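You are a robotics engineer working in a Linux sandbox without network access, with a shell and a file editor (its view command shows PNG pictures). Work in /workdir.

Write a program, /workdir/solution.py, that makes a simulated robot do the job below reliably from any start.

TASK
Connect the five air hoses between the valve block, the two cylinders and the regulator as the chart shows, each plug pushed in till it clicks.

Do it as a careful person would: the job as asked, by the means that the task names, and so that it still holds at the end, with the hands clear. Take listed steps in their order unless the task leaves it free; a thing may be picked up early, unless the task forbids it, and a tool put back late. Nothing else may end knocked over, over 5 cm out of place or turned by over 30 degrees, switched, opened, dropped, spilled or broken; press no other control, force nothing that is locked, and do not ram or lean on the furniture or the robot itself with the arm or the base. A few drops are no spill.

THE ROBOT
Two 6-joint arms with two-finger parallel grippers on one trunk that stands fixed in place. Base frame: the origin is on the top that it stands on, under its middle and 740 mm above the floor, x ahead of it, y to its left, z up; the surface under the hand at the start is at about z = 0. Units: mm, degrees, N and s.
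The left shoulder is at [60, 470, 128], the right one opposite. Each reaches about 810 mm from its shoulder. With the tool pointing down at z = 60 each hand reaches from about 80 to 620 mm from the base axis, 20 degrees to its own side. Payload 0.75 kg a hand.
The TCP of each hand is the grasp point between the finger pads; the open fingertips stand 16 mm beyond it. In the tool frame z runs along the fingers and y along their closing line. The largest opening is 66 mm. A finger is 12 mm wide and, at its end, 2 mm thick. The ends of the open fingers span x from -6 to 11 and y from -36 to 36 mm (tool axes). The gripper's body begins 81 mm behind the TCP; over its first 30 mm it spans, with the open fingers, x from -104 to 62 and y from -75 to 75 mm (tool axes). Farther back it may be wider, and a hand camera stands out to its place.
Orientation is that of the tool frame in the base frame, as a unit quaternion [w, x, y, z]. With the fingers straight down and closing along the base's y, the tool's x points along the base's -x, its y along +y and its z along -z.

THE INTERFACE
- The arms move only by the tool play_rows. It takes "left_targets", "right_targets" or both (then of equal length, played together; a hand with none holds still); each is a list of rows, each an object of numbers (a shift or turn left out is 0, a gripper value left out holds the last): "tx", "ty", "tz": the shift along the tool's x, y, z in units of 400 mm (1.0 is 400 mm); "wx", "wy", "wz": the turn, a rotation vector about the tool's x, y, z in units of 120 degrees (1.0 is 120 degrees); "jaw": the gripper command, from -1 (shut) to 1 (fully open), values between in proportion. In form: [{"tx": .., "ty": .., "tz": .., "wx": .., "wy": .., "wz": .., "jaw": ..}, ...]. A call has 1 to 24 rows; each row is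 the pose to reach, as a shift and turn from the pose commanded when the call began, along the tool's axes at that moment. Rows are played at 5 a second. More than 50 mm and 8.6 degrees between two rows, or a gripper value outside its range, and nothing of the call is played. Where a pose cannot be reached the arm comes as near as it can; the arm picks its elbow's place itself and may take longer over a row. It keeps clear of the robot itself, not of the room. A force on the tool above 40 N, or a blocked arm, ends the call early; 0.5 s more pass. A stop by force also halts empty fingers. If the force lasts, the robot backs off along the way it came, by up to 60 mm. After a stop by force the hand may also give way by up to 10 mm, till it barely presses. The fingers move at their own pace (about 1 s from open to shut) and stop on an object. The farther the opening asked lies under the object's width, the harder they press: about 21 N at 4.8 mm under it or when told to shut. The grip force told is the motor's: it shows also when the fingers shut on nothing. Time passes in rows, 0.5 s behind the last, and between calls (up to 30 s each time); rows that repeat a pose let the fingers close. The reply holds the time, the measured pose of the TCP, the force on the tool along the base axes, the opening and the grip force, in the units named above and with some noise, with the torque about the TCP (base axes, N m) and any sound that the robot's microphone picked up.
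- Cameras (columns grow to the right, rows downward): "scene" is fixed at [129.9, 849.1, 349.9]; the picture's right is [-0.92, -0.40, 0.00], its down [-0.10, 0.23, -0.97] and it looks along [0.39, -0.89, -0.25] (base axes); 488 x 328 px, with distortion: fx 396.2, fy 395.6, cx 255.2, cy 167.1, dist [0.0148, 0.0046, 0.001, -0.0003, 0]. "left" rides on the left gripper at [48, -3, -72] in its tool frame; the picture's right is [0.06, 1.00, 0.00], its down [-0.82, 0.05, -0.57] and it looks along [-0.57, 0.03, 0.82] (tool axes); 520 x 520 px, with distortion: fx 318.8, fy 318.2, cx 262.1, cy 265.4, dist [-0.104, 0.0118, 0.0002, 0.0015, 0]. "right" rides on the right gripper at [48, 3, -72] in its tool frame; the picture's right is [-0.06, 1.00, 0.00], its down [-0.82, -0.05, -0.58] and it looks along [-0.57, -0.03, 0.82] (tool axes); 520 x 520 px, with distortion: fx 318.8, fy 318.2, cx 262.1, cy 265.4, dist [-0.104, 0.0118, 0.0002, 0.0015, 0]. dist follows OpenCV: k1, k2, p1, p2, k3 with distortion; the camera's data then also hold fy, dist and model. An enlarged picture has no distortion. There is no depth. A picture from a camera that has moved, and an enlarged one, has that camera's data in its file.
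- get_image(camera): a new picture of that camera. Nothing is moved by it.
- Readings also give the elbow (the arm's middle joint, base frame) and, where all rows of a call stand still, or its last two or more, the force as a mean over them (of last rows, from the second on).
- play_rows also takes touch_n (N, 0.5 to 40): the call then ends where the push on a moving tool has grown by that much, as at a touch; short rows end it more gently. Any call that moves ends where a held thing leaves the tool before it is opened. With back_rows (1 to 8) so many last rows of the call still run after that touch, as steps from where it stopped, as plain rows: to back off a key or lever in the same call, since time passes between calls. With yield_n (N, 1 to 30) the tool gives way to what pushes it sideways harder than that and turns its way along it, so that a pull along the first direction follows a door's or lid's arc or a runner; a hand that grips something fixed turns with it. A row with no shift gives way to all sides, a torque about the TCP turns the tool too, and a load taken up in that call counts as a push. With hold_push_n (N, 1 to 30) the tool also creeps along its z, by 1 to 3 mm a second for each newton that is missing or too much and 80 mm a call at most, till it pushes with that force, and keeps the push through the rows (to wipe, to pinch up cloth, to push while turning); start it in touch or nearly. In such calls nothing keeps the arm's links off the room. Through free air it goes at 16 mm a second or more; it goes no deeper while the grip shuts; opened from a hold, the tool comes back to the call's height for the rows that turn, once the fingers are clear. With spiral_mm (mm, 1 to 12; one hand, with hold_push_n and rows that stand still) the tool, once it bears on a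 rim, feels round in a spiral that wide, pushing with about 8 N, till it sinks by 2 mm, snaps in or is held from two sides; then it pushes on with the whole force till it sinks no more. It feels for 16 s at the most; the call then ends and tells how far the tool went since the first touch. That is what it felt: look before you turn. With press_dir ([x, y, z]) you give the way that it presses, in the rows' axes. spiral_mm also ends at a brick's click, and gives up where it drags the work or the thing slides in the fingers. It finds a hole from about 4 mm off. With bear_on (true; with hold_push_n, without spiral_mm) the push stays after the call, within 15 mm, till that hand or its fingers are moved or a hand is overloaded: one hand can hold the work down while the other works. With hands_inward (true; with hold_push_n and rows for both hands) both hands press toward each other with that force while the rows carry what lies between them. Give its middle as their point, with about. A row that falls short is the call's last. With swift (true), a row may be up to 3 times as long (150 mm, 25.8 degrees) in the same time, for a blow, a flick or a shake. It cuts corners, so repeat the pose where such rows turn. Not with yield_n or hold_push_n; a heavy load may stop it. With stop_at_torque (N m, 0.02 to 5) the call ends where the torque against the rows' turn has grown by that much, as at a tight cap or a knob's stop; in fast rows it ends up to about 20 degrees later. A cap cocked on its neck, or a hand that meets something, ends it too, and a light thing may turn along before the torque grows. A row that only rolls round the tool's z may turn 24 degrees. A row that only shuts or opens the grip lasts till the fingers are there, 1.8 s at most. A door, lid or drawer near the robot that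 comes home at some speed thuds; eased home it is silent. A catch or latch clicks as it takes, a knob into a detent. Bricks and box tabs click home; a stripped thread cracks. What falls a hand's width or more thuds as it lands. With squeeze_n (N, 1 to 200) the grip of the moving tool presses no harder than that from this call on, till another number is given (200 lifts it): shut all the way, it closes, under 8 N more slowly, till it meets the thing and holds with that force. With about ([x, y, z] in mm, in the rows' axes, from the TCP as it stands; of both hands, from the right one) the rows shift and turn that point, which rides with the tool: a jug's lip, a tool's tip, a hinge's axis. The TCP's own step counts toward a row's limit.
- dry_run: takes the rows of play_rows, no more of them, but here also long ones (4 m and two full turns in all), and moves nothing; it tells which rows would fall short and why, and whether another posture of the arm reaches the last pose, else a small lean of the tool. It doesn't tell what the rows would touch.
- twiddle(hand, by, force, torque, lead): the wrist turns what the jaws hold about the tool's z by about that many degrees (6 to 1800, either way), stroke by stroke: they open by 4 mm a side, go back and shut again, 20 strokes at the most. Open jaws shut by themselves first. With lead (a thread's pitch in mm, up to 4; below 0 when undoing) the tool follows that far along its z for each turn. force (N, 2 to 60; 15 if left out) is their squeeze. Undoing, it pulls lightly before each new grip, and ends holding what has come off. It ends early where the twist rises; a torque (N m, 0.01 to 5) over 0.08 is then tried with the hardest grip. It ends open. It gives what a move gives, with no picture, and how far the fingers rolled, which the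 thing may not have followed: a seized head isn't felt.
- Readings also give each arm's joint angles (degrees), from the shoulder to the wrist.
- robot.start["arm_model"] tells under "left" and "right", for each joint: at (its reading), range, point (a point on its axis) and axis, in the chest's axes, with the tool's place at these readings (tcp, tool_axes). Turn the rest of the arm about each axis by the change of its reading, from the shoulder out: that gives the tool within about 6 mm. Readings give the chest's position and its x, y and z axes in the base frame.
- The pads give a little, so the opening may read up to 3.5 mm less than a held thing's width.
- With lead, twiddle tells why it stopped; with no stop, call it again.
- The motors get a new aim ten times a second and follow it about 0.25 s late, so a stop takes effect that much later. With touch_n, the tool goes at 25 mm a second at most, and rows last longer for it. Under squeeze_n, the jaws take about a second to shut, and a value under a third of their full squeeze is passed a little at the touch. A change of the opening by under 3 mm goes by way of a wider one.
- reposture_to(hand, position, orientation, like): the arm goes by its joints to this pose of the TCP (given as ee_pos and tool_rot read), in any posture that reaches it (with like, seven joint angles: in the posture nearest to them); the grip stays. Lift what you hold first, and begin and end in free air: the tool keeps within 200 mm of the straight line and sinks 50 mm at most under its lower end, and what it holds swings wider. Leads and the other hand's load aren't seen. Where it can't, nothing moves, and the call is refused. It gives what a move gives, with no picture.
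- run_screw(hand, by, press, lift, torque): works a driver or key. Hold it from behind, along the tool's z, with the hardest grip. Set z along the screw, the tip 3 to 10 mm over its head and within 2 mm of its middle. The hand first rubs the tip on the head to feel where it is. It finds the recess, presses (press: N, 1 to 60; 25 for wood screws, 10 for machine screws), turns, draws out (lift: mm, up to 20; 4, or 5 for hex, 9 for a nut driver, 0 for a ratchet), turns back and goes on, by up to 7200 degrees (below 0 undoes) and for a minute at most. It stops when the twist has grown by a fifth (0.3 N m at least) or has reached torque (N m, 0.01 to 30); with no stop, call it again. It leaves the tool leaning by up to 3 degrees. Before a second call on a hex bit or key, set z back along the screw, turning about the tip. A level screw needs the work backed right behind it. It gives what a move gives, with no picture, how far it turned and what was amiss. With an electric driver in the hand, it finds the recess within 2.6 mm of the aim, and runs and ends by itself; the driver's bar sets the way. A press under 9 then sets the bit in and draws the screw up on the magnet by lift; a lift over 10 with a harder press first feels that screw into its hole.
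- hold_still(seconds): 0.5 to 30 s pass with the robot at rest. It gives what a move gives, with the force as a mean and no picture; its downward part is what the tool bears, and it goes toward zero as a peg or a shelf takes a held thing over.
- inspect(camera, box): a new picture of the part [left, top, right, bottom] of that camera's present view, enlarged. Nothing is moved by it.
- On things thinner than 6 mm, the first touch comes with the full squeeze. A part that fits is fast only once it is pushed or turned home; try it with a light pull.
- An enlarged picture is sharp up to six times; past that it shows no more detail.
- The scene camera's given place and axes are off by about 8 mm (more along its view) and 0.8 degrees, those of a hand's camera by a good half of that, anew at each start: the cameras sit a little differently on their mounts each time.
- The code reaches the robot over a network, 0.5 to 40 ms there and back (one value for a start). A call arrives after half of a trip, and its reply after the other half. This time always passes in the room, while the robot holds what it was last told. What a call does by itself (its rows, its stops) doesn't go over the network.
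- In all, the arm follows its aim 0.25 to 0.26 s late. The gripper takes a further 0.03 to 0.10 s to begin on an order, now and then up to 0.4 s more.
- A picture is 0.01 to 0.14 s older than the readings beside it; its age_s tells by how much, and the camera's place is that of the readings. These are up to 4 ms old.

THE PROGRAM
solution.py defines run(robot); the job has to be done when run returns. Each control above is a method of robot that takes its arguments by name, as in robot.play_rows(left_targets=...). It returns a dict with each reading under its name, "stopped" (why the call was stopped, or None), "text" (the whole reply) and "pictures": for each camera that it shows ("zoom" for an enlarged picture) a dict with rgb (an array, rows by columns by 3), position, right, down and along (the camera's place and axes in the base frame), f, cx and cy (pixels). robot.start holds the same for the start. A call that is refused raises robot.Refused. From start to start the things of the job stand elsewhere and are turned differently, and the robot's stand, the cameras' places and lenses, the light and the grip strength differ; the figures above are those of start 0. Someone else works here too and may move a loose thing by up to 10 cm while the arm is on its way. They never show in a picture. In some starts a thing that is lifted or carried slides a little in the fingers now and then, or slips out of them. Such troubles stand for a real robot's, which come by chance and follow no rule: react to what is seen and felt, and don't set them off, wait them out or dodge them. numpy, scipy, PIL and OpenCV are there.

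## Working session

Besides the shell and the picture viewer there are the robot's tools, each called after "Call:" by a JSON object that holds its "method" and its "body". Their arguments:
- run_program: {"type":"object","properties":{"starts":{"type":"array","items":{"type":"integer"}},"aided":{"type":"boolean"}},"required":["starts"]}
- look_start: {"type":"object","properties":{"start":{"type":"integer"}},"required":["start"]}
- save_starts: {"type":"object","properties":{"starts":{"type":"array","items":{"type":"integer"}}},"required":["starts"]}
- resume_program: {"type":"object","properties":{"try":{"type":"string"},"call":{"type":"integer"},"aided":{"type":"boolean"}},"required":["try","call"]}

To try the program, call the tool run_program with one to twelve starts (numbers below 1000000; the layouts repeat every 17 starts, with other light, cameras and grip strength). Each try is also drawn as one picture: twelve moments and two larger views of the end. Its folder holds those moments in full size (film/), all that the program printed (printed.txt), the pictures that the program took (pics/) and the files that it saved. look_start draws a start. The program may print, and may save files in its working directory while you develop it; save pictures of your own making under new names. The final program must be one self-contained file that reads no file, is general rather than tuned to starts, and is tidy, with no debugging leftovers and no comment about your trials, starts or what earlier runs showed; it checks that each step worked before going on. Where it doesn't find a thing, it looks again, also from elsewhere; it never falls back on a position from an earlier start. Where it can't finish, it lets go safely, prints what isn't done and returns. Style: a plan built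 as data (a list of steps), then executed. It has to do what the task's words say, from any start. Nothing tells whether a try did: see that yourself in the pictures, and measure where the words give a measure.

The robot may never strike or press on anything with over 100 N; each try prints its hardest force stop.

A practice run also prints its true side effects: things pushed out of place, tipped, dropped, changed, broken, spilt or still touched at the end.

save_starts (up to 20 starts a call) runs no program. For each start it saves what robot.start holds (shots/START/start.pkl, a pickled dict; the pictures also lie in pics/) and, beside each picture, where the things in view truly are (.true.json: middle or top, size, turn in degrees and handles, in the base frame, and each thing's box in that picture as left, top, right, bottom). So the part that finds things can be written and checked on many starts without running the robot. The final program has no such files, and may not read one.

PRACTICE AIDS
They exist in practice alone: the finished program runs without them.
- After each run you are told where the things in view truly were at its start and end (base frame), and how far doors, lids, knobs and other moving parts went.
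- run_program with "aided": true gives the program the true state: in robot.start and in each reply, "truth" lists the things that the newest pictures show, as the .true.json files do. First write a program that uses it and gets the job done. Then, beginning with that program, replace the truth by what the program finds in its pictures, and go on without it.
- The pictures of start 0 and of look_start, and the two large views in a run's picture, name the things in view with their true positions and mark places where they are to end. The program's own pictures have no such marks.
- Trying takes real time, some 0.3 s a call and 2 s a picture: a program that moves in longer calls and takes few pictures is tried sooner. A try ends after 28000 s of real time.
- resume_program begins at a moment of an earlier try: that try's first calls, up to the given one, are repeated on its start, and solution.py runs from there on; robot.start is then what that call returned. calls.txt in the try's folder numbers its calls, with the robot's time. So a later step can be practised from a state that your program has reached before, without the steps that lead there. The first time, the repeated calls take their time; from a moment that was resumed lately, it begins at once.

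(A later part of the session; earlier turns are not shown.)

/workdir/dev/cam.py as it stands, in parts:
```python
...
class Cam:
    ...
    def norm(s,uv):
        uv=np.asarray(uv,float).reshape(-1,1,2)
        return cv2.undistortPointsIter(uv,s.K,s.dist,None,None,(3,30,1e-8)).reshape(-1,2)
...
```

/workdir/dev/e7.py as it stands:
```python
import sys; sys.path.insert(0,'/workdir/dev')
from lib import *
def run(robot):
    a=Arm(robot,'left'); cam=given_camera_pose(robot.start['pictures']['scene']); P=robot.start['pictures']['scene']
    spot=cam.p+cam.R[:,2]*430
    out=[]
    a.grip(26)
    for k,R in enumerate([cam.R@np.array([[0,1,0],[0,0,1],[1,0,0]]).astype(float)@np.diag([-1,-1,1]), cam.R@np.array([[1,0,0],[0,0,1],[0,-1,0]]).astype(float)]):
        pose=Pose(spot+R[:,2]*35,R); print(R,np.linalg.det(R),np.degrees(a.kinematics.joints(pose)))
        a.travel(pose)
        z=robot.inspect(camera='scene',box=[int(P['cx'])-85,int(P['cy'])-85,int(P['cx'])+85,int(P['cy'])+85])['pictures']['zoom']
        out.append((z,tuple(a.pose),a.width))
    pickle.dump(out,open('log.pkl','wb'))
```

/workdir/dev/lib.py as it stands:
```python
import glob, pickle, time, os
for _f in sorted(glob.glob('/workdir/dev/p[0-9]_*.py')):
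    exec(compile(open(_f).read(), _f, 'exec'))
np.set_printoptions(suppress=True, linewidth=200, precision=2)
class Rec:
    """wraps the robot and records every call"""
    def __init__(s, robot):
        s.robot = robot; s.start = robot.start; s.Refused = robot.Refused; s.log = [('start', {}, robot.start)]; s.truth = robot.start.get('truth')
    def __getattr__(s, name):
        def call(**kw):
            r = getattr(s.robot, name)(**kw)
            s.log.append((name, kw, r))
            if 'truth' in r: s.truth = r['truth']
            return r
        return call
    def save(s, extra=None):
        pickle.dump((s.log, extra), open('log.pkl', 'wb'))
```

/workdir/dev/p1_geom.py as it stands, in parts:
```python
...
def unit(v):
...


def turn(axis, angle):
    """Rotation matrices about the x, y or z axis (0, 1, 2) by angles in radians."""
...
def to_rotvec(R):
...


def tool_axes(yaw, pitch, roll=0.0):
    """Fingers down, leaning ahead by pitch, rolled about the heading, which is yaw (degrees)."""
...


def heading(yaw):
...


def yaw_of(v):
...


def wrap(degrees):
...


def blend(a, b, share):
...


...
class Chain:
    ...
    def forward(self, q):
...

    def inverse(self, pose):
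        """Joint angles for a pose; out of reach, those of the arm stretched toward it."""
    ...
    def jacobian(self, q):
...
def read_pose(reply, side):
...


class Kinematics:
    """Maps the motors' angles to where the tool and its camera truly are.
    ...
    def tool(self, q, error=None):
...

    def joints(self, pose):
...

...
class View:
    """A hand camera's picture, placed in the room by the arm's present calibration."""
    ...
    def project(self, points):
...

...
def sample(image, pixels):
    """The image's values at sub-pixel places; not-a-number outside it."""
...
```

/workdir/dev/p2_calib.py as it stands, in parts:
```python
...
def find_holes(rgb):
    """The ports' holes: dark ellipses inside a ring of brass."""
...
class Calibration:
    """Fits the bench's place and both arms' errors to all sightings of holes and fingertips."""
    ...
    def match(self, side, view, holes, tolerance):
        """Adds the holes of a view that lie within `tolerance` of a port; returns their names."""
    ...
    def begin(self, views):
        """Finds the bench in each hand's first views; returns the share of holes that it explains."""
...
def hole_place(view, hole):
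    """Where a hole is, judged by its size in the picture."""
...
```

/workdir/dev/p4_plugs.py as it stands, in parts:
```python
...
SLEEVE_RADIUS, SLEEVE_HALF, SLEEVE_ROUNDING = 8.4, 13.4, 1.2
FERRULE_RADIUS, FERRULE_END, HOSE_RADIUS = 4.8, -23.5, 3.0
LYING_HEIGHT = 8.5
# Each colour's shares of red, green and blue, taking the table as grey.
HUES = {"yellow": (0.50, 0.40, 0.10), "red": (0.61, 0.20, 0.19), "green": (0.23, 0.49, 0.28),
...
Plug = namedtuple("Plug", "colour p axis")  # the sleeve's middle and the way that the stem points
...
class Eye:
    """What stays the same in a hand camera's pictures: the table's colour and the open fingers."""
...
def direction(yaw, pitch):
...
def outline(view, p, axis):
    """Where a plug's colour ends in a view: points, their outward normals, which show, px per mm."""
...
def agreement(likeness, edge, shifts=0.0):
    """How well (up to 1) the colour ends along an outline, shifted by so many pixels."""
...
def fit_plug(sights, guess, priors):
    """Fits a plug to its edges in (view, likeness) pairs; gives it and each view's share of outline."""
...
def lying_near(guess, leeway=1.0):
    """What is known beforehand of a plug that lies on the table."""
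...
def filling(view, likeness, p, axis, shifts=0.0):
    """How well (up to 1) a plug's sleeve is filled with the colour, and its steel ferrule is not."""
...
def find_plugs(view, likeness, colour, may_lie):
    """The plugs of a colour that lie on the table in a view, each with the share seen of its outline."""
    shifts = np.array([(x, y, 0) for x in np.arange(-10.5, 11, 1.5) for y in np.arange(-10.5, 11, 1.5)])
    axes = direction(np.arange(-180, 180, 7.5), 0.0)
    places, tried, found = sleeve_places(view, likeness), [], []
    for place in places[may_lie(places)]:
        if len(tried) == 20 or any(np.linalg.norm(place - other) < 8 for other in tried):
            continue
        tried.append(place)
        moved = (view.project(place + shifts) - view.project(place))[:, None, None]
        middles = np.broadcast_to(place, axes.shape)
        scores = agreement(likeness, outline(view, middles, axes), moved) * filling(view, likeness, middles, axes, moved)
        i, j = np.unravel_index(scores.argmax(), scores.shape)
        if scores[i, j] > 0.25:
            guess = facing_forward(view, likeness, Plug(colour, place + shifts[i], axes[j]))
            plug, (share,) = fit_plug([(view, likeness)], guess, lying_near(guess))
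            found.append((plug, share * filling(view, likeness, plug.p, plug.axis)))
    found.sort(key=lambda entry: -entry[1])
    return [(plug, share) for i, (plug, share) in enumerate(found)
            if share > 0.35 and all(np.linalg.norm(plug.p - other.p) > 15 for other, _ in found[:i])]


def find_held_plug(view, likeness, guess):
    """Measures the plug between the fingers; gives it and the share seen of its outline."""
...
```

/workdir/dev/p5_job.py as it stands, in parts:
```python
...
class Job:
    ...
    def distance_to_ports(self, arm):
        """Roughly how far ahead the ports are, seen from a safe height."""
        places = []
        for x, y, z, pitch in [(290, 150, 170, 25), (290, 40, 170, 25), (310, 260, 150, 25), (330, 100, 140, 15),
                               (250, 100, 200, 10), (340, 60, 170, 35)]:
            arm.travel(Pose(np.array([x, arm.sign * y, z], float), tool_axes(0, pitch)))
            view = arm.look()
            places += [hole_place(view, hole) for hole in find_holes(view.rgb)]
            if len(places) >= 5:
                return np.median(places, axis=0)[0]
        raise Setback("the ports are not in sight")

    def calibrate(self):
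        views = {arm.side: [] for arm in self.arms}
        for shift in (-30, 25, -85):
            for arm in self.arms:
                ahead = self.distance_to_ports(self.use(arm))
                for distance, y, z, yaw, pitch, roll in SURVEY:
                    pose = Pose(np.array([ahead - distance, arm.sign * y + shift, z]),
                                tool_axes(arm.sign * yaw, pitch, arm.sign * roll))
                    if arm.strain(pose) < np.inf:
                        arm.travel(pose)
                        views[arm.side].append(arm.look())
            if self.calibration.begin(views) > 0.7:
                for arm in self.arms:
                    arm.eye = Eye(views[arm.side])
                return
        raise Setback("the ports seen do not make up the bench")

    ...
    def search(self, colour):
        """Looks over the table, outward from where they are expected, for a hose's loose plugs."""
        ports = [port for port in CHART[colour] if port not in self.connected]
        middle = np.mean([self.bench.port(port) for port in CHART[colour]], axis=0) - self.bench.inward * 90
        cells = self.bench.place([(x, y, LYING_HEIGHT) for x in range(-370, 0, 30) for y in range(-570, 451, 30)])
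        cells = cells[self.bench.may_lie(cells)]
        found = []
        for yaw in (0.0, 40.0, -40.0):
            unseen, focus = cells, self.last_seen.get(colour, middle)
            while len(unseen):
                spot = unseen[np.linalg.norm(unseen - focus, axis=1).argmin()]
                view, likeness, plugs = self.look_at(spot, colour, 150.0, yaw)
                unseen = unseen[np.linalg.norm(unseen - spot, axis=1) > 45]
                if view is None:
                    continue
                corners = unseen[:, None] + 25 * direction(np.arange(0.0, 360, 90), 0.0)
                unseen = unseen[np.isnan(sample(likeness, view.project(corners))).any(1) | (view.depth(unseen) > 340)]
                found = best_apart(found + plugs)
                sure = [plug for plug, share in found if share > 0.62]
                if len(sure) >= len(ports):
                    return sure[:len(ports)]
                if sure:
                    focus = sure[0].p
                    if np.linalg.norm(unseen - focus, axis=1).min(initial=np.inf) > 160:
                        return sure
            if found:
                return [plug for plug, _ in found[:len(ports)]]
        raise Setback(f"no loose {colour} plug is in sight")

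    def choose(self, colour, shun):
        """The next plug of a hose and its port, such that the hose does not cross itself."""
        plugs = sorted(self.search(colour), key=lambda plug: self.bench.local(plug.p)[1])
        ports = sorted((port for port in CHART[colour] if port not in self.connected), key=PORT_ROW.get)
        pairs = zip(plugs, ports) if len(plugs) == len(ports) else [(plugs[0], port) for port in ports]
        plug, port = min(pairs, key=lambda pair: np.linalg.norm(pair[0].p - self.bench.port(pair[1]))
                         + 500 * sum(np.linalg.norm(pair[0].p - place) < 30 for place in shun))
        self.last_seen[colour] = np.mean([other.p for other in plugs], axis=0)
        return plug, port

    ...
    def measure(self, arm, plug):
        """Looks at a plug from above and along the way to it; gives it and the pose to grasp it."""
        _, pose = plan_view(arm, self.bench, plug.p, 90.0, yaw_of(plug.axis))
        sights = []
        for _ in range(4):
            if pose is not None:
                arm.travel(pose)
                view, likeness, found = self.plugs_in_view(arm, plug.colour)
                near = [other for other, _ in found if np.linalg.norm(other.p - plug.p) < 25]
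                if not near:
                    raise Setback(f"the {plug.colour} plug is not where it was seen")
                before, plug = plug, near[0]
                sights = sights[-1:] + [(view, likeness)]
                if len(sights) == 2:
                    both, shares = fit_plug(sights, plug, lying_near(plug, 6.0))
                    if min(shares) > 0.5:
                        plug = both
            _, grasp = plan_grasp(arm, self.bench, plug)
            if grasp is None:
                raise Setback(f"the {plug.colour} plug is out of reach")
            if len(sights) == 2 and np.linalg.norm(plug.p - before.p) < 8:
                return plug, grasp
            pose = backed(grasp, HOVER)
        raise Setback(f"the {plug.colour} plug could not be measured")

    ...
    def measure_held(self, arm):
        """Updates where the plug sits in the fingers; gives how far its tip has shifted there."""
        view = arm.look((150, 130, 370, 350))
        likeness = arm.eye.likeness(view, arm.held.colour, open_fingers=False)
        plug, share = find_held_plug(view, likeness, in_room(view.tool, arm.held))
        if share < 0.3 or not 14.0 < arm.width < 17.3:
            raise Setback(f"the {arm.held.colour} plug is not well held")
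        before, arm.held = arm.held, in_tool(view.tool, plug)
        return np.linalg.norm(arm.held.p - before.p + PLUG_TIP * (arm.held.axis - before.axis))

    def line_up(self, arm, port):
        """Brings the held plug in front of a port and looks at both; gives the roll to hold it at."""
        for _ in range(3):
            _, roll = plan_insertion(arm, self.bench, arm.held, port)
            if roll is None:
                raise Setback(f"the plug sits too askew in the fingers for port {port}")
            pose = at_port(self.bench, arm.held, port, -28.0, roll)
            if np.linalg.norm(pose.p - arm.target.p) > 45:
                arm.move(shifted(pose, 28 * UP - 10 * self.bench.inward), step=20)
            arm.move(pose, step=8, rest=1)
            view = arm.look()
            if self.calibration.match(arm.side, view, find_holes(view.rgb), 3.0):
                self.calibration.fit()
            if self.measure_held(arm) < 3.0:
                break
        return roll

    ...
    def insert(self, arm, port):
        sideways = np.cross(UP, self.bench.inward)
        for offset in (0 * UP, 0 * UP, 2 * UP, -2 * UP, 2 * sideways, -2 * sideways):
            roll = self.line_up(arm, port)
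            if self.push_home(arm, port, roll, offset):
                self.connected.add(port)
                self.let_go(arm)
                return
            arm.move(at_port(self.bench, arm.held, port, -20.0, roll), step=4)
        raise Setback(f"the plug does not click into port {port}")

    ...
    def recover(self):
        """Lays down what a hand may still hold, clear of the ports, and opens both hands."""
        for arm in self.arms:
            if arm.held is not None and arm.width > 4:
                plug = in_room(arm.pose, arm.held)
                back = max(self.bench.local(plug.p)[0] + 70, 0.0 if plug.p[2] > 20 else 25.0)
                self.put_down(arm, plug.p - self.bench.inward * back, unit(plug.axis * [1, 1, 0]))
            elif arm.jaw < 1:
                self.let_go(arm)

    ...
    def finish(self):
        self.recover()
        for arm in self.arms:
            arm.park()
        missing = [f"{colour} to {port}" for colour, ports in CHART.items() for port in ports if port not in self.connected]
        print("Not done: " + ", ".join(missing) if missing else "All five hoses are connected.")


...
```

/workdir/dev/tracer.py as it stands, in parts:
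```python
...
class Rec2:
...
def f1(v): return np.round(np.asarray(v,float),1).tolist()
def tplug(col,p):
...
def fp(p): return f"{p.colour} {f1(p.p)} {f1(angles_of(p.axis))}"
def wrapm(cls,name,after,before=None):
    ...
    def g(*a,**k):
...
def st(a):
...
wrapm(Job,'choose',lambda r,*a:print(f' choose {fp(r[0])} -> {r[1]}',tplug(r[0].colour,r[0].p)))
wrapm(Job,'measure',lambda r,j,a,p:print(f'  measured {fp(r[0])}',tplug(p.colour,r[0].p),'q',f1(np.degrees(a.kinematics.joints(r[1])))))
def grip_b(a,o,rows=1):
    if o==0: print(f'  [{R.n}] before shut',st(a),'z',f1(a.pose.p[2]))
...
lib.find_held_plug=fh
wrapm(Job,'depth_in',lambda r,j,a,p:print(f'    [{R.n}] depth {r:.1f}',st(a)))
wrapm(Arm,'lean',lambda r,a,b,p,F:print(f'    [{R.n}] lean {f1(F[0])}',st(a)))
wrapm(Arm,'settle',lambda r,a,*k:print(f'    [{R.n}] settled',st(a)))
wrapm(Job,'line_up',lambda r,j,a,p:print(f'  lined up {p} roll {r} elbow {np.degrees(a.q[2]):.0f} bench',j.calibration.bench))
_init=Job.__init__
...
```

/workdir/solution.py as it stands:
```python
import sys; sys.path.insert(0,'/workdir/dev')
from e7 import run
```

View /workdir/v/m.png

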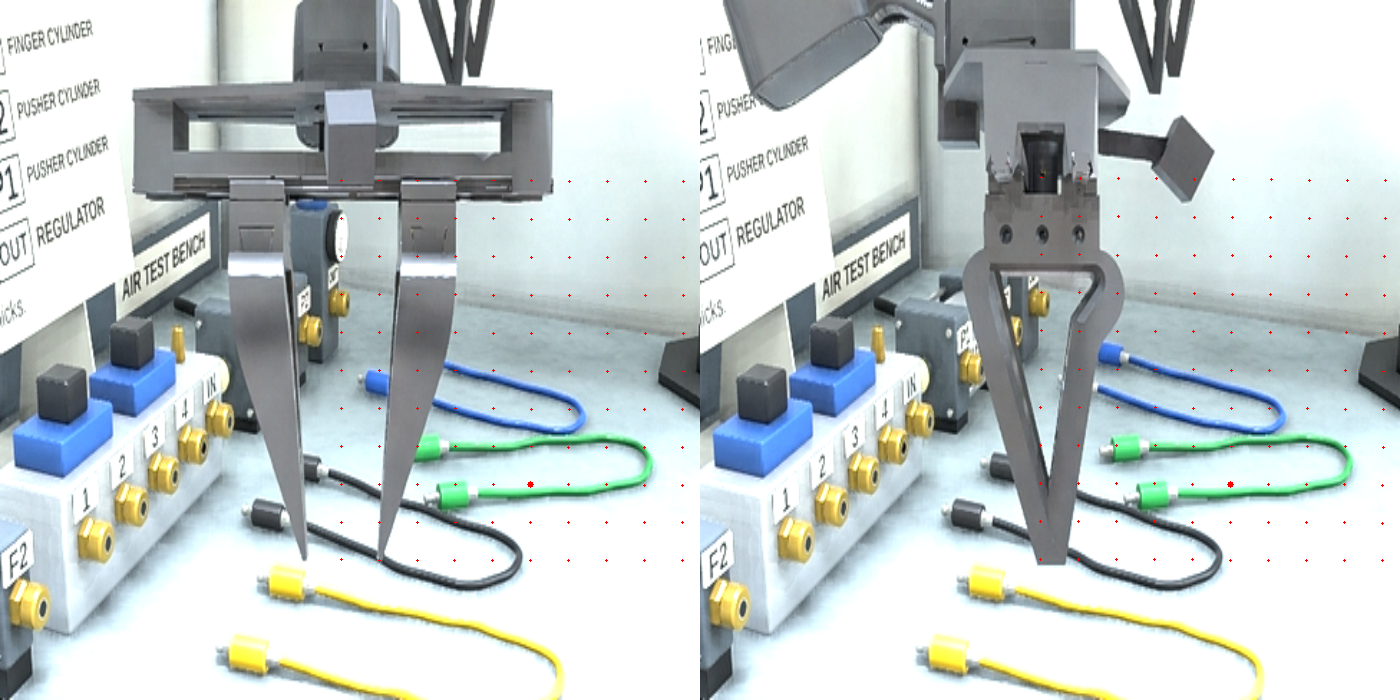

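```bash
cd /workdir/dev; mkdir -p old; cp p*_*.py tracer.py old/
cat > p3_arm.py <<'E'


# ---------------------------------------------------------------- moving an arm

FULL_OPENING = 66.0
TRAVEL_HEIGHT = 95.0


class Setback(Exception):
    """A step did not work out; it may be tried again."""


def backed(pose, distance):
    """The pose drawn back along the fingers."""
    return Pose(pose.p - pose.R[:, 2] * distance, pose.R)


def shifted(pose, shift):
    return Pose(pose.p + shift, pose.R)


def raised(pose):
    return backed(pose, max(TRAVEL_HEIGHT - pose.p[2], 0.0) / -pose.R[2, 2])


def steps_between(a, b, millimetres, degrees):
    angle = np.degrees(np.linalg.norm(to_rotvec(a.R.T @ b.R)))
    return int(np.ceil(max(np.linalg.norm(b.p - a.p) / millimetres, angle / degrees, 0.1) - 0.01))


class Arm:
    """One arm, moved in true (calibrated) coordinates.

    `q` holds the joints' measured angles, `goal` where they should be and `aim` what they were told.
    """
    # How far friction lets each joint trail its aim, while its angle grows and while it shrinks.
    TRAIL = np.radians([[0.15, 0.42, 0.25, 0.2, 0.2, 0.15], [0.15, 0.85, 0.22, 0.15, 0.15, 0.15]])
    STIFFNESS = np.array([300.0, 300.0, 300.0, 60.0, 100.0, 40.0])  # N m per radian

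    def __init__(self, robot, side):
        self.robot, self.side, self.sign = robot, side, SIDES[side]
        self.kinematics = Kinematics(robot.start, side)
        self.chain = self.kinematics.chain
        self.jaw, self.heard, self.held, self.eye, self.parked = 1.0, [], None, None, False
        self.take(robot.start)
        self.aim, self.goal, self.trail = self.q, self.q, self.TRAIL

    def take(self, reply):
        self.q = self.chain.inverse(read_pose(reply, self.side))
        self.width = float(reply[self.side + "_grip_width"])
        if reply.get("heard"):
            self.heard.append(str(reply["heard"]))

    @property
    def pose(self):
        return self.kinematics.tool(self.q)

    @property
    def target(self):
        return self.kinematics.tool(self.goal)

    def strain(self, pose):
        """How awkward a pose is for the arm; infinite where it is out of reach."""
        _, lean, elbow, fore, wrist, hand = np.degrees(self.kinematics.joints(pose))
        if lean > 78 or not 28 < elbow < 150 or not 12 < wrist < 122 or max(abs(fore), abs(hand)) > 160:
            return np.inf
        return (max(55 - elbow, 0) / 12) ** 2 + (max(30 - wrist, 0) / 10) ** 2 + (max(abs(hand) - 110, 0) / 30) ** 2

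    def send(self, aims):
        """Plays joint aims as rows."""
        self.parked, way = False, [self.chain.forward(self.aim)]
        for pose in map(self.chain.forward, aims):
            count = steps_between(way[-1], pose, 45.0, 8.0)
            way += [blend(way[-1], pose, (i + 1) / count) for i in range(count)]
        for first in range(0, len(way) - 1, 24):
            here, rows = way[first], []
            for p, R in way[first + 1:first + 25]:
                values = np.r_[here.R.T @ (p - here.p) / 400, np.degrees(to_rotvec(here.R.T @ R)) / 120, self.jaw]
                rows.append(dict(zip(("tx", "ty", "tz", "wx", "wy", "wz", "jaw"), map(float, values))))
            try:
                reply = self.robot.play_rows(**{self.side + "_targets": rows})
            except self.robot.Refused as refusal:
                self.aim = self.goal = self.chain.inverse(here)
                raise Setback(str(refusal)) from refusal
            self.take(reply)
            if reply["stopped"]:
                self.aim = self.goal = self.q
                raise Setback(reply["stopped"])
        self.aim = aims[-1]

    def way_through(self, poses, step):
        """Joint angles along straight lines through the poses."""
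        here, way = self.target, []
        for pose in poses:
            count = steps_between(here, pose, step, 6.0)
            way += [self.kinematics.joints(blend(here, pose, (i + 1) / count)) for i in range(count)]
            here = pose
        for q in way:
            q[1:3] += max(np.radians(20) - q[2], 0) * np.array([-0.5, 1])  # never quite stretched
        return way

    def lead(self, q, before):
        """For each joint, how much of its two trails its aim needs on the way to q."""
        share = np.clip((q - before) / np.radians(0.06), -1, 1)
        return np.array([np.maximum(share, 0), np.minimum(share, 0)])

    def aim_for(self, q, before):
        return q + np.sum(self.lead(q, before) * self.trail, axis=0)

    def move(self, *poses, step=30.0, rest=0):
        way = self.way_through(poses, step)
        aims = [self.aim_for(q, before) for q, before in zip(way, [self.q] + way)]
        self.goal, self.trail = way[-1], self.TRAIL
        self.send(aims + aims[-1:] * rest)

    def travel(self, pose):
        """Goes to a pose by a way that keeps above the hoses, and comes to rest there."""
        near = np.linalg.norm(pose.p - self.target.p) < 25
        self.move(*([pose] if near else [raised(self.target), raised(pose), pose]), rest=1)
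        if steps_between(self.pose, pose, 25.0, 5.0) > 1:
            self.aim = self.goal = self.q
            raise Setback(f"the {self.side} arm did not get where it was sent")

    def creep(self, pose, step, tolerance=np.inf):
        """Goes to a pose step by step, learning from each step how far the joints trail."""
        way = self.way_through([pose], step)
        for i, q in enumerate(way + way[-1:] * 3):
            if i >= len(way) and np.linalg.norm(self.pose.p - pose.p) < tolerance:
                return
            lead, self.goal = self.lead(q, self.q), q
            self.send([self.aim_for(q, self.q)] * 2)
            self.trail = np.clip(self.trail + 0.5 * lead * (q - self.q), 0, self.TRAIL + np.radians(0.6))

    def push(self, pose, point, force):
        """Aims beyond a pose by as much as makes the soft joints put a force on a point at the tool."""
        wrench = np.r_[force, np.cross(point - self.pose.p, force)] / 1000
        self.goal = self.kinematics.joints(pose)
        self.send([self.aim_for(self.goal, self.q) + self.chain.jacobian(self.q).T @ wrench / self.STIFFNESS] * 3)

    def relax(self):
        self.goal = self.q
        self.send([self.q] * 2)

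    def grip(self, opening, rows=1):
        self.jaw = float(np.clip(2 * opening / FULL_OPENING - 1, -1, 1))
        self.send([self.aim] * rows)

    def park(self):
        if not self.parked:
            self.travel(Pose(np.array([280.0, self.sign * 400.0, 220.0]), tool_axes(0, 0)))
            self.parked = True

    def look(self, box=None):
        if box is None:
            picture = self.robot.get_image(camera=self.side)["pictures"][self.side]
        else:
            picture = self.robot.inspect(camera=self.side, box=list(box))["pictures"]["zoom"]
        return View(picture, self.kinematics)
E
python3 - <<'E'
s=open('/workdir/dev/p4_plugs.py').read()
s=s.replace('''FERRULE_RADIUS, FERRULE_END, HOSE_RADIUS = 4.8, -23.5, 3.0
''','''FERRULE_RADIUS, FERRULE_END, HOSE_RADIUS = 4.8, -23.5, 3.0
PLUG_TIP = 26.0  # from the sleeve's middle to the end of the stem
''')
s=s.replace('''    found.sort(key=lambda entry: -entry[1])
    return [(plug, share) for i, (plug, share) in enumerate(found)
            if share > 0.35 and all(np.linalg.norm(plug.p - other.p) > 15 for other, _ in found[:i])]
''','''    return best_apart([(plug, share) for plug, share in found if share > 0.35])


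def best_apart(found):
    """Of (plug, share) pairs, the best one at each place, the best first."""
    found = sorted(found, key=lambda entry: -entry[1])
    return [(plug, share) for i, (plug, share) in enumerate(found)
            if all(np.linalg.norm(plug.p - other.p) > 15 for other, _ in found[:i])]
''')
s+='''

def find_seated_plug(view, likeness, colour, port, inward):
    """How deep a plug of the colour is in a port, and the share seen of its outline."""
    depths = np.arange(-2.0, 17.0)
    places = port + np.outer(depths - PLUG_TIP, inward)
    axes = np.broadcast_to(inward, places.shape)
    guess = Plug(colour, places[agreement(likeness, outline(view, places, axes)).argmax()], inward)

    def priors(p, axis):
        return np.r_[np.cross(p - port, inward) / 0.5, (axis - inward) / 0.02, (p - guess.p) @ inward / 5]

    plug, (share,) = fit_plug([(view, likeness)], guess, priors)
    return (plug.p - port) @ inward + PLUG_TIP, share * filling(view, likeness, plug.p, plug.axis)


def paint_over(image, view, plug, start, end, radius, value):
    """Sets the pixels that show a stretch of a plug's axis, out to a radius."""
    side = unit(np.cross(UP, plug.axis))
    angles = np.radians(np.arange(0, 360, 30))[:, None]
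    ring = plug.p + radius * (side * np.cos(angles) + np.cross(plug.axis, side) * np.sin(angles))
    points = np.concatenate([ring + start * plug.axis, ring + end * plug.axis])
    if view.depth(points).min() > 20:
        cv2.fillConvexPoly(image, cv2.convexHull(np.round(view.project(points)).astype(np.int32)), value)


class Clutter:
    """Whatever lies round a plug in a view, apart from that plug and the beginning of its hose."""

    def __init__(self, view, eye, plug):
        self.view, layers = view, []
        for colour in CHART:
            layer = np.clip((eye.likeness(view, colour) - (0.75 if colour == "black" else 0.35)) / 0.15, 0, 1)
            if colour in (plug.colour, "black"):
                paint_over(layer, view, plug, -SLEEVE_HALF - 1.5, SLEEVE_HALF + 1.5, SLEEVE_RADIUS + 1.5, 0.0)
                paint_over(layer, view, plug, -90.0 if colour == plug.colour else FERRULE_END, PLUG_TIP, 6.5, 0.0)
            layers.append(layer)
        self.image = np.max(layers, axis=0)

    def share(self, p, axis, length, width):
        """How much of a patch of the table is covered; what is out of sight counts a little."""
        along, across = np.meshgrid(np.linspace(-0.5, 0.5, 13) * length, np.linspace(-0.5, 0.5, 21) * width)
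        points = np.r_[p[:2], 6.0] + along[..., None] * axis + across[..., None] * np.cross(UP, axis)
        return np.nan_to_num(sample(self.image, self.view.project(points)), nan=0.08).mean()
'''
open('/workdir/dev/p4_plugs.py','w').write(s)
E
cat > p5_plan.py <<'E'


# ---------------------------------------------------------------- choosing poses

# Boxes round the bench's devices and the chart: (behind the ports' faces, leftward from port 3, up).
DEVICES = np.array([[(20, -128, 0), (84, 128, 82)], [(30, -128, 0), (74, 128, 128)],
                    [(20, 165, 0), (72, 330, 82)], [(20, -330, 0), (72, -160, 82)],
                    [(20, -425, 0), (66, -375, 158)], [(8, -422, 75), (66, -378, 125)],
                    [(125, -700, 0), (400, 700, 420)]]
                   + [[(0, y - 12, 33), (20, y + 12, 57)] for y in PORT_ROW.values()], float)
SEATED_PLUG = np.array([[(-27, -8.5, 36.5), (0, 8.5, 53.5)], [(-42, -5, 40), (0, 5, 50)]])

HOME_DEPTH = 13.3  # how far a latched stem is in its port
PLUG_OPENING, HOSE_OPENING = 26.0, 17.0
ON_SLEEVE = -2.0  # where the fingers take a plug, from its sleeve's middle
TIP_HEIGHT = 2.0  # of the lowest fingertip over the table
HOVER = 70.0

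# Points on the hand, in the tool's frame: where it pinches, the fingers opened for a plug, the body.
PINCH = np.array([2.5, 0.0, 12.0])
FINGERS = np.array([(x, y, z) for z in np.linspace(16, -72, 12)
                    for x in np.linspace(np.interp(z, [-58, 0, 16], [-31, -6.5, -2]),
                                         np.interp(z, [-58, 0, 16], [32, 12.5, 8]), 4)
                    for y in np.linspace(-1, 1, 6) * np.interp(z, [-48, -32, -16, 16], [42, 38, 31, 15])])
BODY = np.array([(x, y, z) for x in np.linspace(-104, 62, 8) for y in np.linspace(-75, 75, 7) for z in (-81, -111)])

Grasp = namedtuple("Grasp", "arm along pose")


class Bench:
    """The bench's place, as the calibration has it, and which of its ports are connected."""

    def __init__(self, calibration):
        self.calibration = calibration
        self.connected = set()

    @property
    def inward(self):
        return heading(self.calibration.bench[2])

    def port(self, name):
        return self.calibration.port(name)

    def seated(self, colour, port, depth=HOME_DEPTH):
        return Plug(colour, self.port(port) + self.inward * (depth - PLUG_TIP), self.inward)

    def open_ports(self, colour):
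        return sorted(set(CHART[colour]) - self.connected, key=PORT_ROW.get)

    def local(self, points):
        x, y, yaw = self.calibration.bench
        return (points - [x, y, 0.0]) @ turn(2, np.radians(yaw))

    def place(self, local):
        x, y, yaw = self.calibration.bench
        return np.asarray(local, float) @ turn(2, np.radians(yaw)).T + [x, y, 0.0]

    def gap(self, points):
        """How far each point is from the nearest device or connected plug."""
        boxes = np.concatenate([DEVICES] + [SEATED_PLUG + [0, PORT_ROW[port], 0] for port in self.connected])
        local = self.local(points)[..., None, :]
        outside = np.maximum(np.maximum(boxes[:, 0] - local, local - boxes[:, 1]), 0)
        return np.sqrt(np.sum(outside ** 2, axis=-1).min(-1))

    def clears(self, pose, margin):
        body = pose.p + BODY @ pose.R.T
        return (min(self.gap(body).min(), body[:, 2].min() - 20) > max(margin, 6)
                and self.gap(pose.p + FINGERS @ pose.R.T).min() > margin)

    def may_lie(self, points):
        return ((self.gap(points) > 3) & (self.local(points)[..., 0] < 70)
                & (points[..., 0] > 110) & (np.abs(points[..., 1]) < 640))


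def cheapest(options, allowed=lambda choice: True):
    """The least costly allowed one of (cost, choice) pairs; (infinity, None) if there is none."""
    possible = sorted((option for option in options if option[0] < np.inf), key=lambda option: option[0])
    return next((option for option in possible if allowed(option[1])), (np.inf, None))


def grasp_pose(plug, along, pitch, roll):
    """The fingertips on both sides of a plug or its hose, as low as the table allows."""
    R = tool_axes(yaw_of(plug.axis), pitch, roll)
    p = plug.p + along * plug.axis - R @ PINCH
    lowest = p[2] + (FINGERS @ R[2]).min()
    return Pose(p + UP * (TIP_HEIGHT - lowest if along < FERRULE_END else max(TIP_HEIGHT - lowest, 0)), R)


def plan_grasp(arm, bench, plug, along):
    """The cost and the pose of the best way to take a plug at a place along it."""
    if along != ON_SLEEVE and abs(yaw_of(plug.axis)) > 100:
        plug, along = plug._replace(axis=-plug.axis), -along
    options = []
    for pitch in (30, 25, 35, 20, 40):
        for roll in (0, 6, -6, 12, -12):
            pose = grasp_pose(plug, along, pitch, roll)
            options.append((arm.strain(pose) + 0.3 * arm.strain(backed(pose, HOVER))
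                            + ((pitch - 30) / 8) ** 2 + (roll / 7) ** 2, pose))
    return cheapest(options, lambda pose: bench.clears(pose, 2.5))


def in_tool(tool, plug):
    return plug._replace(p=(plug.p - tool.p) @ tool.R, axis=plug.axis @ tool.R)


def in_room(tool, held):
    return held._replace(p=tool.p + tool.R @ held.p, axis=tool.R @ held.axis)


def holding(held, plug, roll):
    """The tool's pose that puts a held plug at the place of `plug`, whose axis is level."""
    side = unit(np.array([0.0, 1.0, 0.0]) - held.axis * held.axis[1]) * -np.sign(held.axis[0])
    frame = np.array([held.axis, side, np.cross(held.axis, side)])
    R = turn(2, np.radians(yaw_of(plug.axis))) @ turn(0, np.radians(roll)) @ frame
    return Pose(plug.p - R @ held.p, R)


def plan_holding(arm, bench, held, plug, most_roll):
    """The cost and the roll of the best way to hold a plug at a place."""
    rolls = -arm.sign * np.arange(0, most_roll + 1, 6)
    return cheapest([(arm.strain(holding(held, plug, roll)) + (roll / 14) ** 2, roll) for roll in rolls],
                    lambda roll: bench.clears(holding(held, plug, roll), 1.0))


def plan_insertion(arm, bench, held, port):
    return plan_holding(arm, bench, held, bench.seated(held.colour, port), 30)


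def plan_view(arm, bench, spot, distance, yaw):
    """The cost and the pose of a steep view of a spot, best from the given heading."""
    options = []
    for turned in range(-60, 61, 20):
        for pitch in (0, 10, 20, 30, 40):
            for roll in (0, 12, 24):
                R = tool_axes(turned, pitch, -arm.sign * roll)
                pose = Pose(spot - R @ [-0.1 * distance, 0.0, distance], R)
                if pose.p[0] > 170 and bench.local(pose.p)[0] < -20:
                    options.append((arm.strain(pose) + (pitch / 15) ** 2 + (roll / 12) ** 2
                                    + (wrap(turned - yaw) / 30) ** 2, pose))
    return cheapest(options, lambda pose: bench.clears(pose, 20))


def plan_clear_place(arm, bench, plug, along, port, clutter):
    """A free place nearby to lay a held plug, turned toward the bench and within reach of its port."""
    yaw = yaw_of(plug.axis)
    axis = heading(yaw - np.clip(wrap(yaw - yaw_of(bench.inward)), -50, 50) * 0.8)
    before, best = plug.p + along * plug.axis, bench.port(port) - 110 * bench.inward
    options = []
    for distance in (40.0, 60.0, 85.0):
        for way in direction(np.arange(0.0, 360.0, 22.5), 0.0):
            after = before + distance * way
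            place = Plug(plug.colour, np.r_[(after - along * axis)[:2], LYING_HEIGHT + 2], axis)
            if bench.local(place.p)[0] < -65 and place.p[0] > 220:
                options.append((12 * clutter.share(place.p, axis, 50, 50) + distance / 200
                                + 3 * clutter.share((before + after) / 2, way, distance, 20)
                                + np.linalg.norm(place.p - best) / 250, place))
    return cheapest(options, lambda place: plan_holding(arm, bench, arm.held, place, 12)[0] < np.inf)[1]
E
rm p5_job.py
cat > p6_job.py <<'E'


# ---------------------------------------------------------------- the job

# Views for the calibration, as the left arm takes them: distance from the ports, y, z, yaw, pitch, roll.
SURVEY = [(165, 300, 130, 0, 15, 0), (125, 240, 85, -25, 30, 10), (145, 180, 150, 15, 5, 0),
          (120, 140, 80, 20, 30, -10), (175, 90, 120, 0, 20, -25), (115, 40, 80, -15, 30, -10),
          (175, 20, 85, 15, 30, 5), (125, 100, 110, -30, 25, 15)]
SLEEVE_WIDTHS = (14.0, 17.3)  # what the opening may read with a sleeve alone between the fingers
ATTEMPTS = 9  # for each hose in each round


class Job:
    def __init__(self, robot):
        self.arms = [Arm(robot, side) for side in SIDES]
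        self.calibration = Calibration({arm.side: arm.kinematics for arm in self.arms})
        self.bench = Bench(self.calibration)
        self.last_seen = {}  # where each hose's loose plugs were
        self.failed = []  # places where a grasp came to nothing
        self.moved = dict.fromkeys(CHART, 0)  # how often a hose's next plug was laid elsewhere
        self.checked = set()  # ports seen to be connected since a hand last touched anything

    def use(self, arm):
        for other in self.arms:
            if other is not arm:
                other.park()
        return arm

    def go_to_view(self, spot, distance, yaw=0.0):
        """Brings a hand over a spot; gives its arm, or None if neither reaches."""
        views = [(plan_view(arm, self.bench, spot, distance, yaw), arm) for arm in self.arms]
        _, choice = cheapest((cost + 1.5 * arm.parked, (arm, pose)) for (cost, pose), arm in views)
        if choice is None:
            return None
        arm, pose = choice
        self.use(arm).travel(pose)
        return arm

    # ---- finding the bench

    def distance_to_ports(self, arm):
        """Roughly how far ahead the ports are, seen from a safe height."""
        places = []
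        for x, y, z, pitch in [(290, 150, 170, 25), (290, 40, 170, 25), (310, 260, 150, 25), (330, 100, 140, 15),
                               (250, 100, 200, 10), (340, 60, 170, 35)]:
            arm.travel(Pose(np.array([x, arm.sign * y, z], float), tool_axes(0, pitch)))
            view = arm.look()
            places += [hole_place(view, hole) for hole in find_holes(view.rgb)]
            if len(places) >= 5:
                return np.median(places, axis=0)[0]
        raise Setback("the ports are not in sight")

    def calibrate(self):
        views = {arm.side: [] for arm in self.arms}
        for shift in (-30, 25, -85):
            for arm in self.arms:
                ahead = self.distance_to_ports(self.use(arm))
                for distance, y, z, yaw, pitch, roll in SURVEY:
                    pose = Pose(np.array([ahead - distance, arm.sign * y + shift, z]),
                                tool_axes(arm.sign * yaw, pitch, arm.sign * roll))
                    if arm.strain(pose) < np.inf:
                        arm.travel(pose)
                        views[arm.side].append(arm.look())
            if self.calibration.begin(views) > 0.7:
                for arm in self.arms:
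                    arm.eye = Eye(views[arm.side])
                return
        raise Setback("the ports seen do not make up the bench")

    # ---- finding plugs

    def plugs_in_view(self, arm, colour):
        """Takes a picture; gives the view, its likeness to a colour and the loose plugs in it."""
        view = arm.look()
        likeness = arm.eye.likeness(view, colour)
        for port in self.bench.connected:
            paint_over(likeness, view, self.bench.seated(colour, port), FERRULE_END, SLEEVE_HALF + 1, 10.0, np.nan)
        return view, likeness, find_plugs(view, likeness, colour, self.bench.may_lie)

    def search(self, colour):
        """Looks over the table, outward from where they are expected, for a hose's loose plugs."""
        wanted = len(self.bench.open_ports(colour))
        middle = np.mean([self.bench.port(port) for port in CHART[colour]], axis=0) - self.bench.inward * 90
        cells = self.bench.place([(x, y, LYING_HEIGHT) for x in range(-370, 0, 30) for y in range(-570, 451, 30)])
        cells = cells[self.bench.may_lie(cells)]
        found = []
        for yaw in (0.0, 40.0, -40.0):
            unseen, focus = cells, self.last_seen.get(colour, middle)
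            while len(unseen):
                spot = unseen[np.linalg.norm(unseen - focus, axis=1).argmin()]
                unseen = unseen[np.linalg.norm(unseen - spot, axis=1) > 45]
                arm = self.go_to_view(spot, 150.0, yaw)
                if arm is None:
                    continue
                view, likeness, plugs = self.plugs_in_view(arm, colour)
                corners = unseen[:, None] + 25 * direction(np.arange(0.0, 360, 90), 0.0)
                unseen = unseen[np.isnan(sample(likeness, view.project(corners))).any(1) | (view.depth(unseen) > 340)]
                found = best_apart(found + plugs)
                sure = [plug for plug, share in found if share > 0.62]
                if sure:
                    focus = sure[0].p
                    if len(sure) >= wanted or np.linalg.norm(unseen - focus, axis=1).min(initial=np.inf) > 160:
                        return sure[:wanted]
            if found:
                return [plug for plug, _ in found[:wanted]]
        raise Setback(f"no loose {colour} plug is in sight")

    def failures_near(self, place, distance):
        return sum(np.linalg.norm(place - other) < distance for other in self.failed)

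    def choose(self, colour):
        """The next plug of a hose and its port, such that the hose does not cross itself."""
        plugs = sorted(self.search(colour), key=lambda plug: self.bench.local(plug.p)[1])
        ports = self.bench.open_ports(colour)
        pairs = zip(plugs, ports) if len(plugs) == len(ports) else [(plugs[0], port) for port in ports]
        self.last_seen[colour] = np.mean([plug.p for plug in plugs], axis=0)
        return min(pairs, key=lambda pair: np.linalg.norm(pair[0].p - self.bench.port(pair[1]))
                   + 300 * self.failures_near(pair[0].p, 30))

    def look_again(self, arm, plug):
        """Finds a known plug in a new picture; gives it and the (view, likeness) pair."""
        view, likeness, found = self.plugs_in_view(arm, plug.colour)
        near = [other for other, _ in found if np.linalg.norm(other.p - plug.p) < 25]
        if not near:
            raise Setback(f"the {plug.colour} plug is not where it was seen")
        return near[0], (view, likeness)

    # ---- handling plugs

    def choose_grasp(self, plug, port, clutter):
        """The best grasp: on the sleeve to connect the plug, or farther back to lay it elsewhere first."""
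        options = []
        for along in (ON_SLEEVE, -21.5, -33.0, -46.0, -60.0):
            place = plug.p + along * plug.axis
            crowding = 25 * clutter.share(place, plug.axis, 20, opening_for(along) + 7) + 4 * self.failures_near(place, 7)
            for arm in self.arms:
                cost, pose = plan_grasp(arm, self.bench, plug, along)
                if pose is None:
                    continue
                if along == ON_SLEEVE:
                    cost += plan_insertion(arm, self.bench, in_tool(pose, plug), port)[0]
                else:
                    cost += 2.5 + 3 * self.moved[plug.colour] + abs(along + 30) / 30
                options.append((cost + crowding + 0.3 * arm.parked, Grasp(arm, along, pose)))
        _, grasp = cheapest(options)
        if grasp is None:
            self.failed.append(plug.p)
            raise Setback(f"no arm can take the {plug.colour} plug")
        return grasp

    def aim_grasp(self, grasp, plug, sight):
        """Looks at the plug again from over the grasp; gives both as they then are."""
        arm, along, pose = grasp
        for _ in range(3):
            self.use(arm).travel(backed(pose, HOVER))
            seen, new_sight = self.look_again(arm, plug)
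            both, shares = fit_plug([sight, new_sight], seen, lying_near(seen, 4.0))
            before, plug, sight = plug, both if min(shares) > 0.5 else seen, new_sight
            _, pose = plan_grasp(arm, self.bench, plug, along)
            if pose is None:
                break
            if np.linalg.norm(plug.p - before.p) < 8 and plug.axis @ before.axis > 0.97:
                return Grasp(arm, along, pose), plug
        raise Setback(f"the {plug.colour} plug gives no grasp as it now lies")

    def close_on(self, grasp, plug):
        arm, along, pose = grasp
        self.checked.clear()
        arm.grip(opening_for(along))
        arm.move(backed(pose, 34), step=12)
        arm.creep(pose, 8.5, 1.2)
        arm.held = in_tool(arm.pose, plug)
        arm.grip(0, rows=2)
        least = SLEEVE_WIDTHS[0] if along == ON_SLEEVE else 2.5
        if not least < arm.width < SLEEVE_WIDTHS[1]:
            self.let_go(arm)
            raise Setback(f"the fingers did not close on the {plug.colour} plug alone")

    def lift(self, arm):
        """Draws a plug out from under the ports and lifts it."""
        plug, pose = in_room(arm.target, arm.held), arm.target
        back = -self.bench.inward * max(self.bench.local(plug.p)[0] + PLUG_TIP + 45, 0.0)
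        arm.move(shifted(pose, 6 * UP), shifted(pose, back + 10 * UP), shifted(pose, back + 65 * UP), step=12)

    def lay_down(self, arm, place, clearance):
        _, roll = plan_holding(arm, self.bench, arm.held, place, 12)
        if roll is not None:
            pose = holding(arm.held, place, roll)
            over = shifted(pose, UP * max(arm.target.p[2] - pose.p[2], clearance))
            arm.move(shifted(arm.target, UP * (over.p[2] - arm.target.p[2])), over, pose, step=10, rest=1)
        self.last_seen[place.colour] = in_room(arm.pose, arm.held).p
        self.let_go(arm)

    def let_go(self, arm):
        arm.held = None
        arm.grip(max(arm.width + 11, HOSE_OPENING), rows=2)
        arm.move(backed(arm.target, 30), step=10)
        arm.move(raised(arm.target))
        arm.grip(FULL_OPENING)

    def measure_held(self, arm):
        """Updates where the plug sits in the fingers; gives how far its tip has shifted there."""
        view = arm.look((150, 130, 370, 350))
        likeness = arm.eye.likeness(view, arm.held.colour, open_fingers=False)
        plug, share = find_held_plug(view, likeness, in_room(view.tool, arm.held))
        if share < 0.3 or not SLEEVE_WIDTHS[0] < arm.width < SLEEVE_WIDTHS[1]:
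            raise Setback(f"the {arm.held.colour} plug is not well held")
        before, arm.held = arm.held, in_tool(view.tool, plug)
        return np.linalg.norm(arm.held.p - before.p + PLUG_TIP * (arm.held.axis - before.axis))

    def at_port(self, arm, port, depth, roll, offset=0.0):
        return shifted(holding(arm.held, self.bench.seated(arm.held.colour, port, depth), roll), offset)

    def depth_in(self, arm, port):
        plug = in_room(arm.pose, arm.held)
        return (plug.p + PLUG_TIP * plug.axis - self.bench.port(port)) @ self.bench.inward

    def line_up(self, arm, port):
        """Brings the held plug in front of a port and looks at both; gives the roll to hold it at."""
        for _ in range(3):
            _, roll = plan_insertion(arm, self.bench, arm.held, port)
            if roll is None:
                raise Setback(f"the plug sits too askew in the fingers for port {port}")
            pose = self.at_port(arm, port, -28.0, roll)
            if np.linalg.norm(pose.p - arm.target.p) > 30:
                arm.move(shifted(pose, 30 * UP - 14 * self.bench.inward), step=20)
            arm.move(pose, step=8, rest=1)
            view = arm.look()
            if self.calibration.match(arm.side, view, find_holes(view.rgb), 3.0):
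                self.calibration.fit()
            if self.measure_held(arm) < 4.0:
                break
        return roll

    def enter(self, arm, port, roll, offset):
        """Guides the stem into the port; tells whether it went in."""
        arm.creep(self.at_port(arm, port, -2.5, roll, offset), 5.5, 1.0)
        arm.move(self.at_port(arm, port, 5.0, roll, offset), step=2.5, rest=1)
        if self.depth_in(arm, port) < 3.5:
            self.press(arm, port, roll, offset, 5.0)
        return self.depth_in(arm, port) >= 3.5

    def press(self, arm, port, roll, offset, force):
        pose = self.at_port(arm, port, min(self.depth_in(arm, port) + 2.0, HOME_DEPTH + 1), roll, offset)
        arm.push(pose, in_room(arm.pose, arm.held).p, force * self.bench.inward)

    def push_home(self, arm, port, roll, offset=0.0):
        """Pushes ever harder, and once more after the click; tells whether there was one."""
        def clicked():
            return any("snap" in sound or "click" in sound for sound in arm.heard)

        arm.heard.clear()
        for force in (12.0, 17.0, 22.0, 27.0, 32.0):
            self.press(arm, port, roll, offset, force)
            if clicked():
                self.press(arm, port, roll, offset, 12.0)
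                break
        arm.relax()
        return clicked()

    def insert(self, arm, port):
        sideways = np.cross(UP, self.bench.inward)
        for offset in (0 * UP, 0 * UP, 1.5 * UP, -1.5 * UP, 1.5 * sideways, -1.5 * sideways):
            roll = self.line_up(arm, port)
            if self.enter(arm, port, roll, offset) and self.push_home(arm, port, roll, offset):
                self.bench.connected.add(port)
                self.let_go(arm)
                return
            arm.move(self.at_port(arm, port, -20.0, roll, offset), step=4)
        raise Setback(f"the plug does not click into port {port}")

    def recover(self):
        """Lays down what a hand may still hold, clear of the ports, and opens both hands."""
        for arm in self.arms:
            if arm.held is not None and arm.width > 2.5:
                plug = in_room(arm.pose, arm.held)
                spot = plug.p - self.bench.inward * max(self.bench.local(plug.p)[0] + 80, 0.0)
                self.lay_down(arm, Plug(plug.colour, np.r_[spot[:2], LYING_HEIGHT + 2], unit(plug.axis * [1, 1, 0])), 5.0)
            elif arm.jaw < 1:
                self.let_go(arm)

    def connect_next(self, colour):
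        """Connects a hose's next plug, or lays it where it can be taken better."""
        plug, port = self.choose(colour)
        viewer = self.go_to_view(plug.p, 90.0, np.clip(yaw_of(plug.axis), -40, 40))
        if viewer is None:
            raise Setback(f"the {colour} plug is out of reach")
        plug, sight = self.look_again(viewer, plug)
        clutter = Clutter(sight[0], viewer.eye, plug)
        grasp = self.choose_grasp(plug, port, clutter)
        self.failed.append(plug.p + grasp.along * plug.axis)
        grasp, plug = self.aim_grasp(grasp, plug, sight)
        self.close_on(grasp, plug)
        self.failed.pop()
        if grasp.along == ON_SLEEVE:
            self.lift(grasp.arm)
            self.insert(grasp.arm, port)
            self.moved[colour] = 0
            print(f"The {colour} plug clicked into port {port}.")
        else:
            self.moved[colour] += 1
            place = plan_clear_place(grasp.arm, self.bench, plug, grasp.along, port, clutter)
            if place is None:
                raise Setback(f"there is no better place for the {colour} plug")
            self.lay_down(grasp.arm, place, 12.0)

    def connect(self, colour):
        for _ in range(ATTEMPTS):
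            if not self.bench.open_ports(colour):
                return
            try:
                self.recover()
                self.connect_next(colour)
            except Setback as setback:
                print(f"Setback with the {colour} hose: {setback}")

    # ---- checking

    def seated_depth(self, colour, port):
        """How deep the hose's plug is seen to be in a port; None if it is not there."""
        spot = self.bench.seated(colour, port).p
        for yaw in (0.0, 40.0, -40.0):
            arm = self.go_to_view(spot, 70.0, yaw)
            view = arm.look()
            depth, share = find_seated_plug(view, arm.eye.likeness(view, colour), colour, self.bench.port(port),
                                            self.bench.inward)
            if share > 0.4:
                return depth
        return None

    def reseat(self, plug, port):
        """Takes a plug that sticks out of its port and pushes it home."""
        options = []
        for arm in self.arms:
            cost, pose = plan_grasp(arm, self.bench, plug, ON_SLEEVE)
            options.append((cost, Grasp(arm, ON_SLEEVE, pose)))
        _, grasp = cheapest(options)
        if grasp is None:
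            raise Setback(f"the plug in port {port} gives no grasp")
        arm = self.use(grasp.arm)
        arm.travel(backed(grasp.pose, HOVER))
        self.close_on(grasp, plug)
        self.push_home(arm, port, plan_insertion(arm, self.bench, arm.held, port)[1] or 0.0)
        self.bench.connected.add(port)
        self.let_go(arm)

    def check(self):
        """Looks at each connected port; a plug that is not home is pushed in or counts as loose."""
        self.recover()
        for port in PORT_ROW:
            if port in self.bench.connected - self.checked:
                colour = next(colour for colour in CHART if port in CHART[colour])
                depth = self.seated_depth(colour, port)
                if depth is not None and depth > HOME_DEPTH - 1.8:
                    self.checked.add(port)
                    continue
                print(f"The {colour} plug is not home in port {port}.")
                self.bench.connected.remove(port)
                self.last_seen[colour] = self.bench.port(port) - 50 * self.bench.inward
                if depth is not None:
                    self.reseat(self.bench.seated(colour, port, depth), port)

    def clear_hands(self):
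        self.recover()
        for arm in self.arms:
            arm.park()

    def report(self):
        missing = [f"{colour} to {port}" for colour in CHART for port in CHART[colour] if port not in self.checked]
        print("Not done: " + ", ".join(missing) + "." if missing else "All five hoses are connected.")


def opening_for(along):
    return PLUG_OPENING if along > FERRULE_END else HOSE_OPENING


ROUND = [(Job.connect, colour) for colour in ("black", "green", "red", "yellow", "blue")] + [(Job.check,)]
PLAN = [(Job.calibrate,)] + 3 * ROUND + [(Job.check,), (Job.clear_hands,), (Job.report,)]


def run(robot):
    job = Job(robot)
    for step, *arguments in PLAN:
        try:
            step(job, *arguments)
        except Setback as setback:
            print(f"Setback: {setback}")
E
python3 - <<'E'
s=open('/workdir/dev/tracer.py').read()
a=s.index("wrapm(Job,'measure',"); b=s.index("def grip_b")
s=s[:a]+'''def cg(r,j,p,port,cl):
    print(f'  grasp {r.arm.side} along {r.along} clutter',[round(cl.share(p.p+a*p.axis,p.axis,20,opening_for(a)+7),2) for a in (-2,-21.5,-33,-46,-60)],'local',f1(j.bench.local(p.p)))
wrapm(Job,'choose_grasp',cg)
wrapm(Job,'aim_grasp',lambda r,j,g,p,s:print(f'  aimed {fp(r[1])}',tplug(p.colour,r[1].p),'pitch',round(np.degrees(np.arcsin(np.hypot(*r[0].pose.R[:2,2])))),'q',f1(np.degrees(g.arm.kinematics.joints(r[0].pose)))))
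wrapm(Job,'lay_down',lambda r,j,a,p,c:print(f'  [{R.n}] laid down at {fp(p)}'))
_fs=lib.find_seated_plug
def fs(view,like,col,port,inw):
    d,s=_fs(view,like,col,port,inw); p=Plug(col,port+inw*(d-PLUG_TIP),inw); R.pics[view.n]['found']=[(tuple(p),s)]; R.pics[view.n]['colour']=col
    print(f'  [{R.n}] seated {col} depth {d:.1f} share {s:.2f}',tplug(col,p.p)); return d,s
lib.find_seated_plug=fs
'''+s[b:]
a=s.index("wrapm(Job,'depth_in'"); b=s.index("wrapm(Job,'line_up'")
s=s[:a]+'''wrapm(Job,'press',lambda r,j,a,p,ro,o,F:print(f'    [{R.n}] press {F} depth {j.depth_in(a,p):.1f}',st(a)))
wrapm(Job,'enter',lambda r,j,a,p,ro,o:print(f'    [{R.n}] enter {r} depth {j.depth_in(a,p):.1f}',st(a)))
ERR=[]
wrapm(Arm,'send',lambda r,a,aims:ERR.append(f1(a.pose.p-a.target.p)))
wrapm(Arm,'creep',lambda r,a,*k:print(f'    [{R.n}] crept',*ERR),lambda *a:ERR.clear())
'''+s[b:]
open('/workdir/dev/tracer.py','w').write(s)
E
python3 -c "import tracer"; echo "import sys; sys.path.insert(0,'/workdir/dev')
from tracer import run" > ../solution.py
```

```text
(no output)
```

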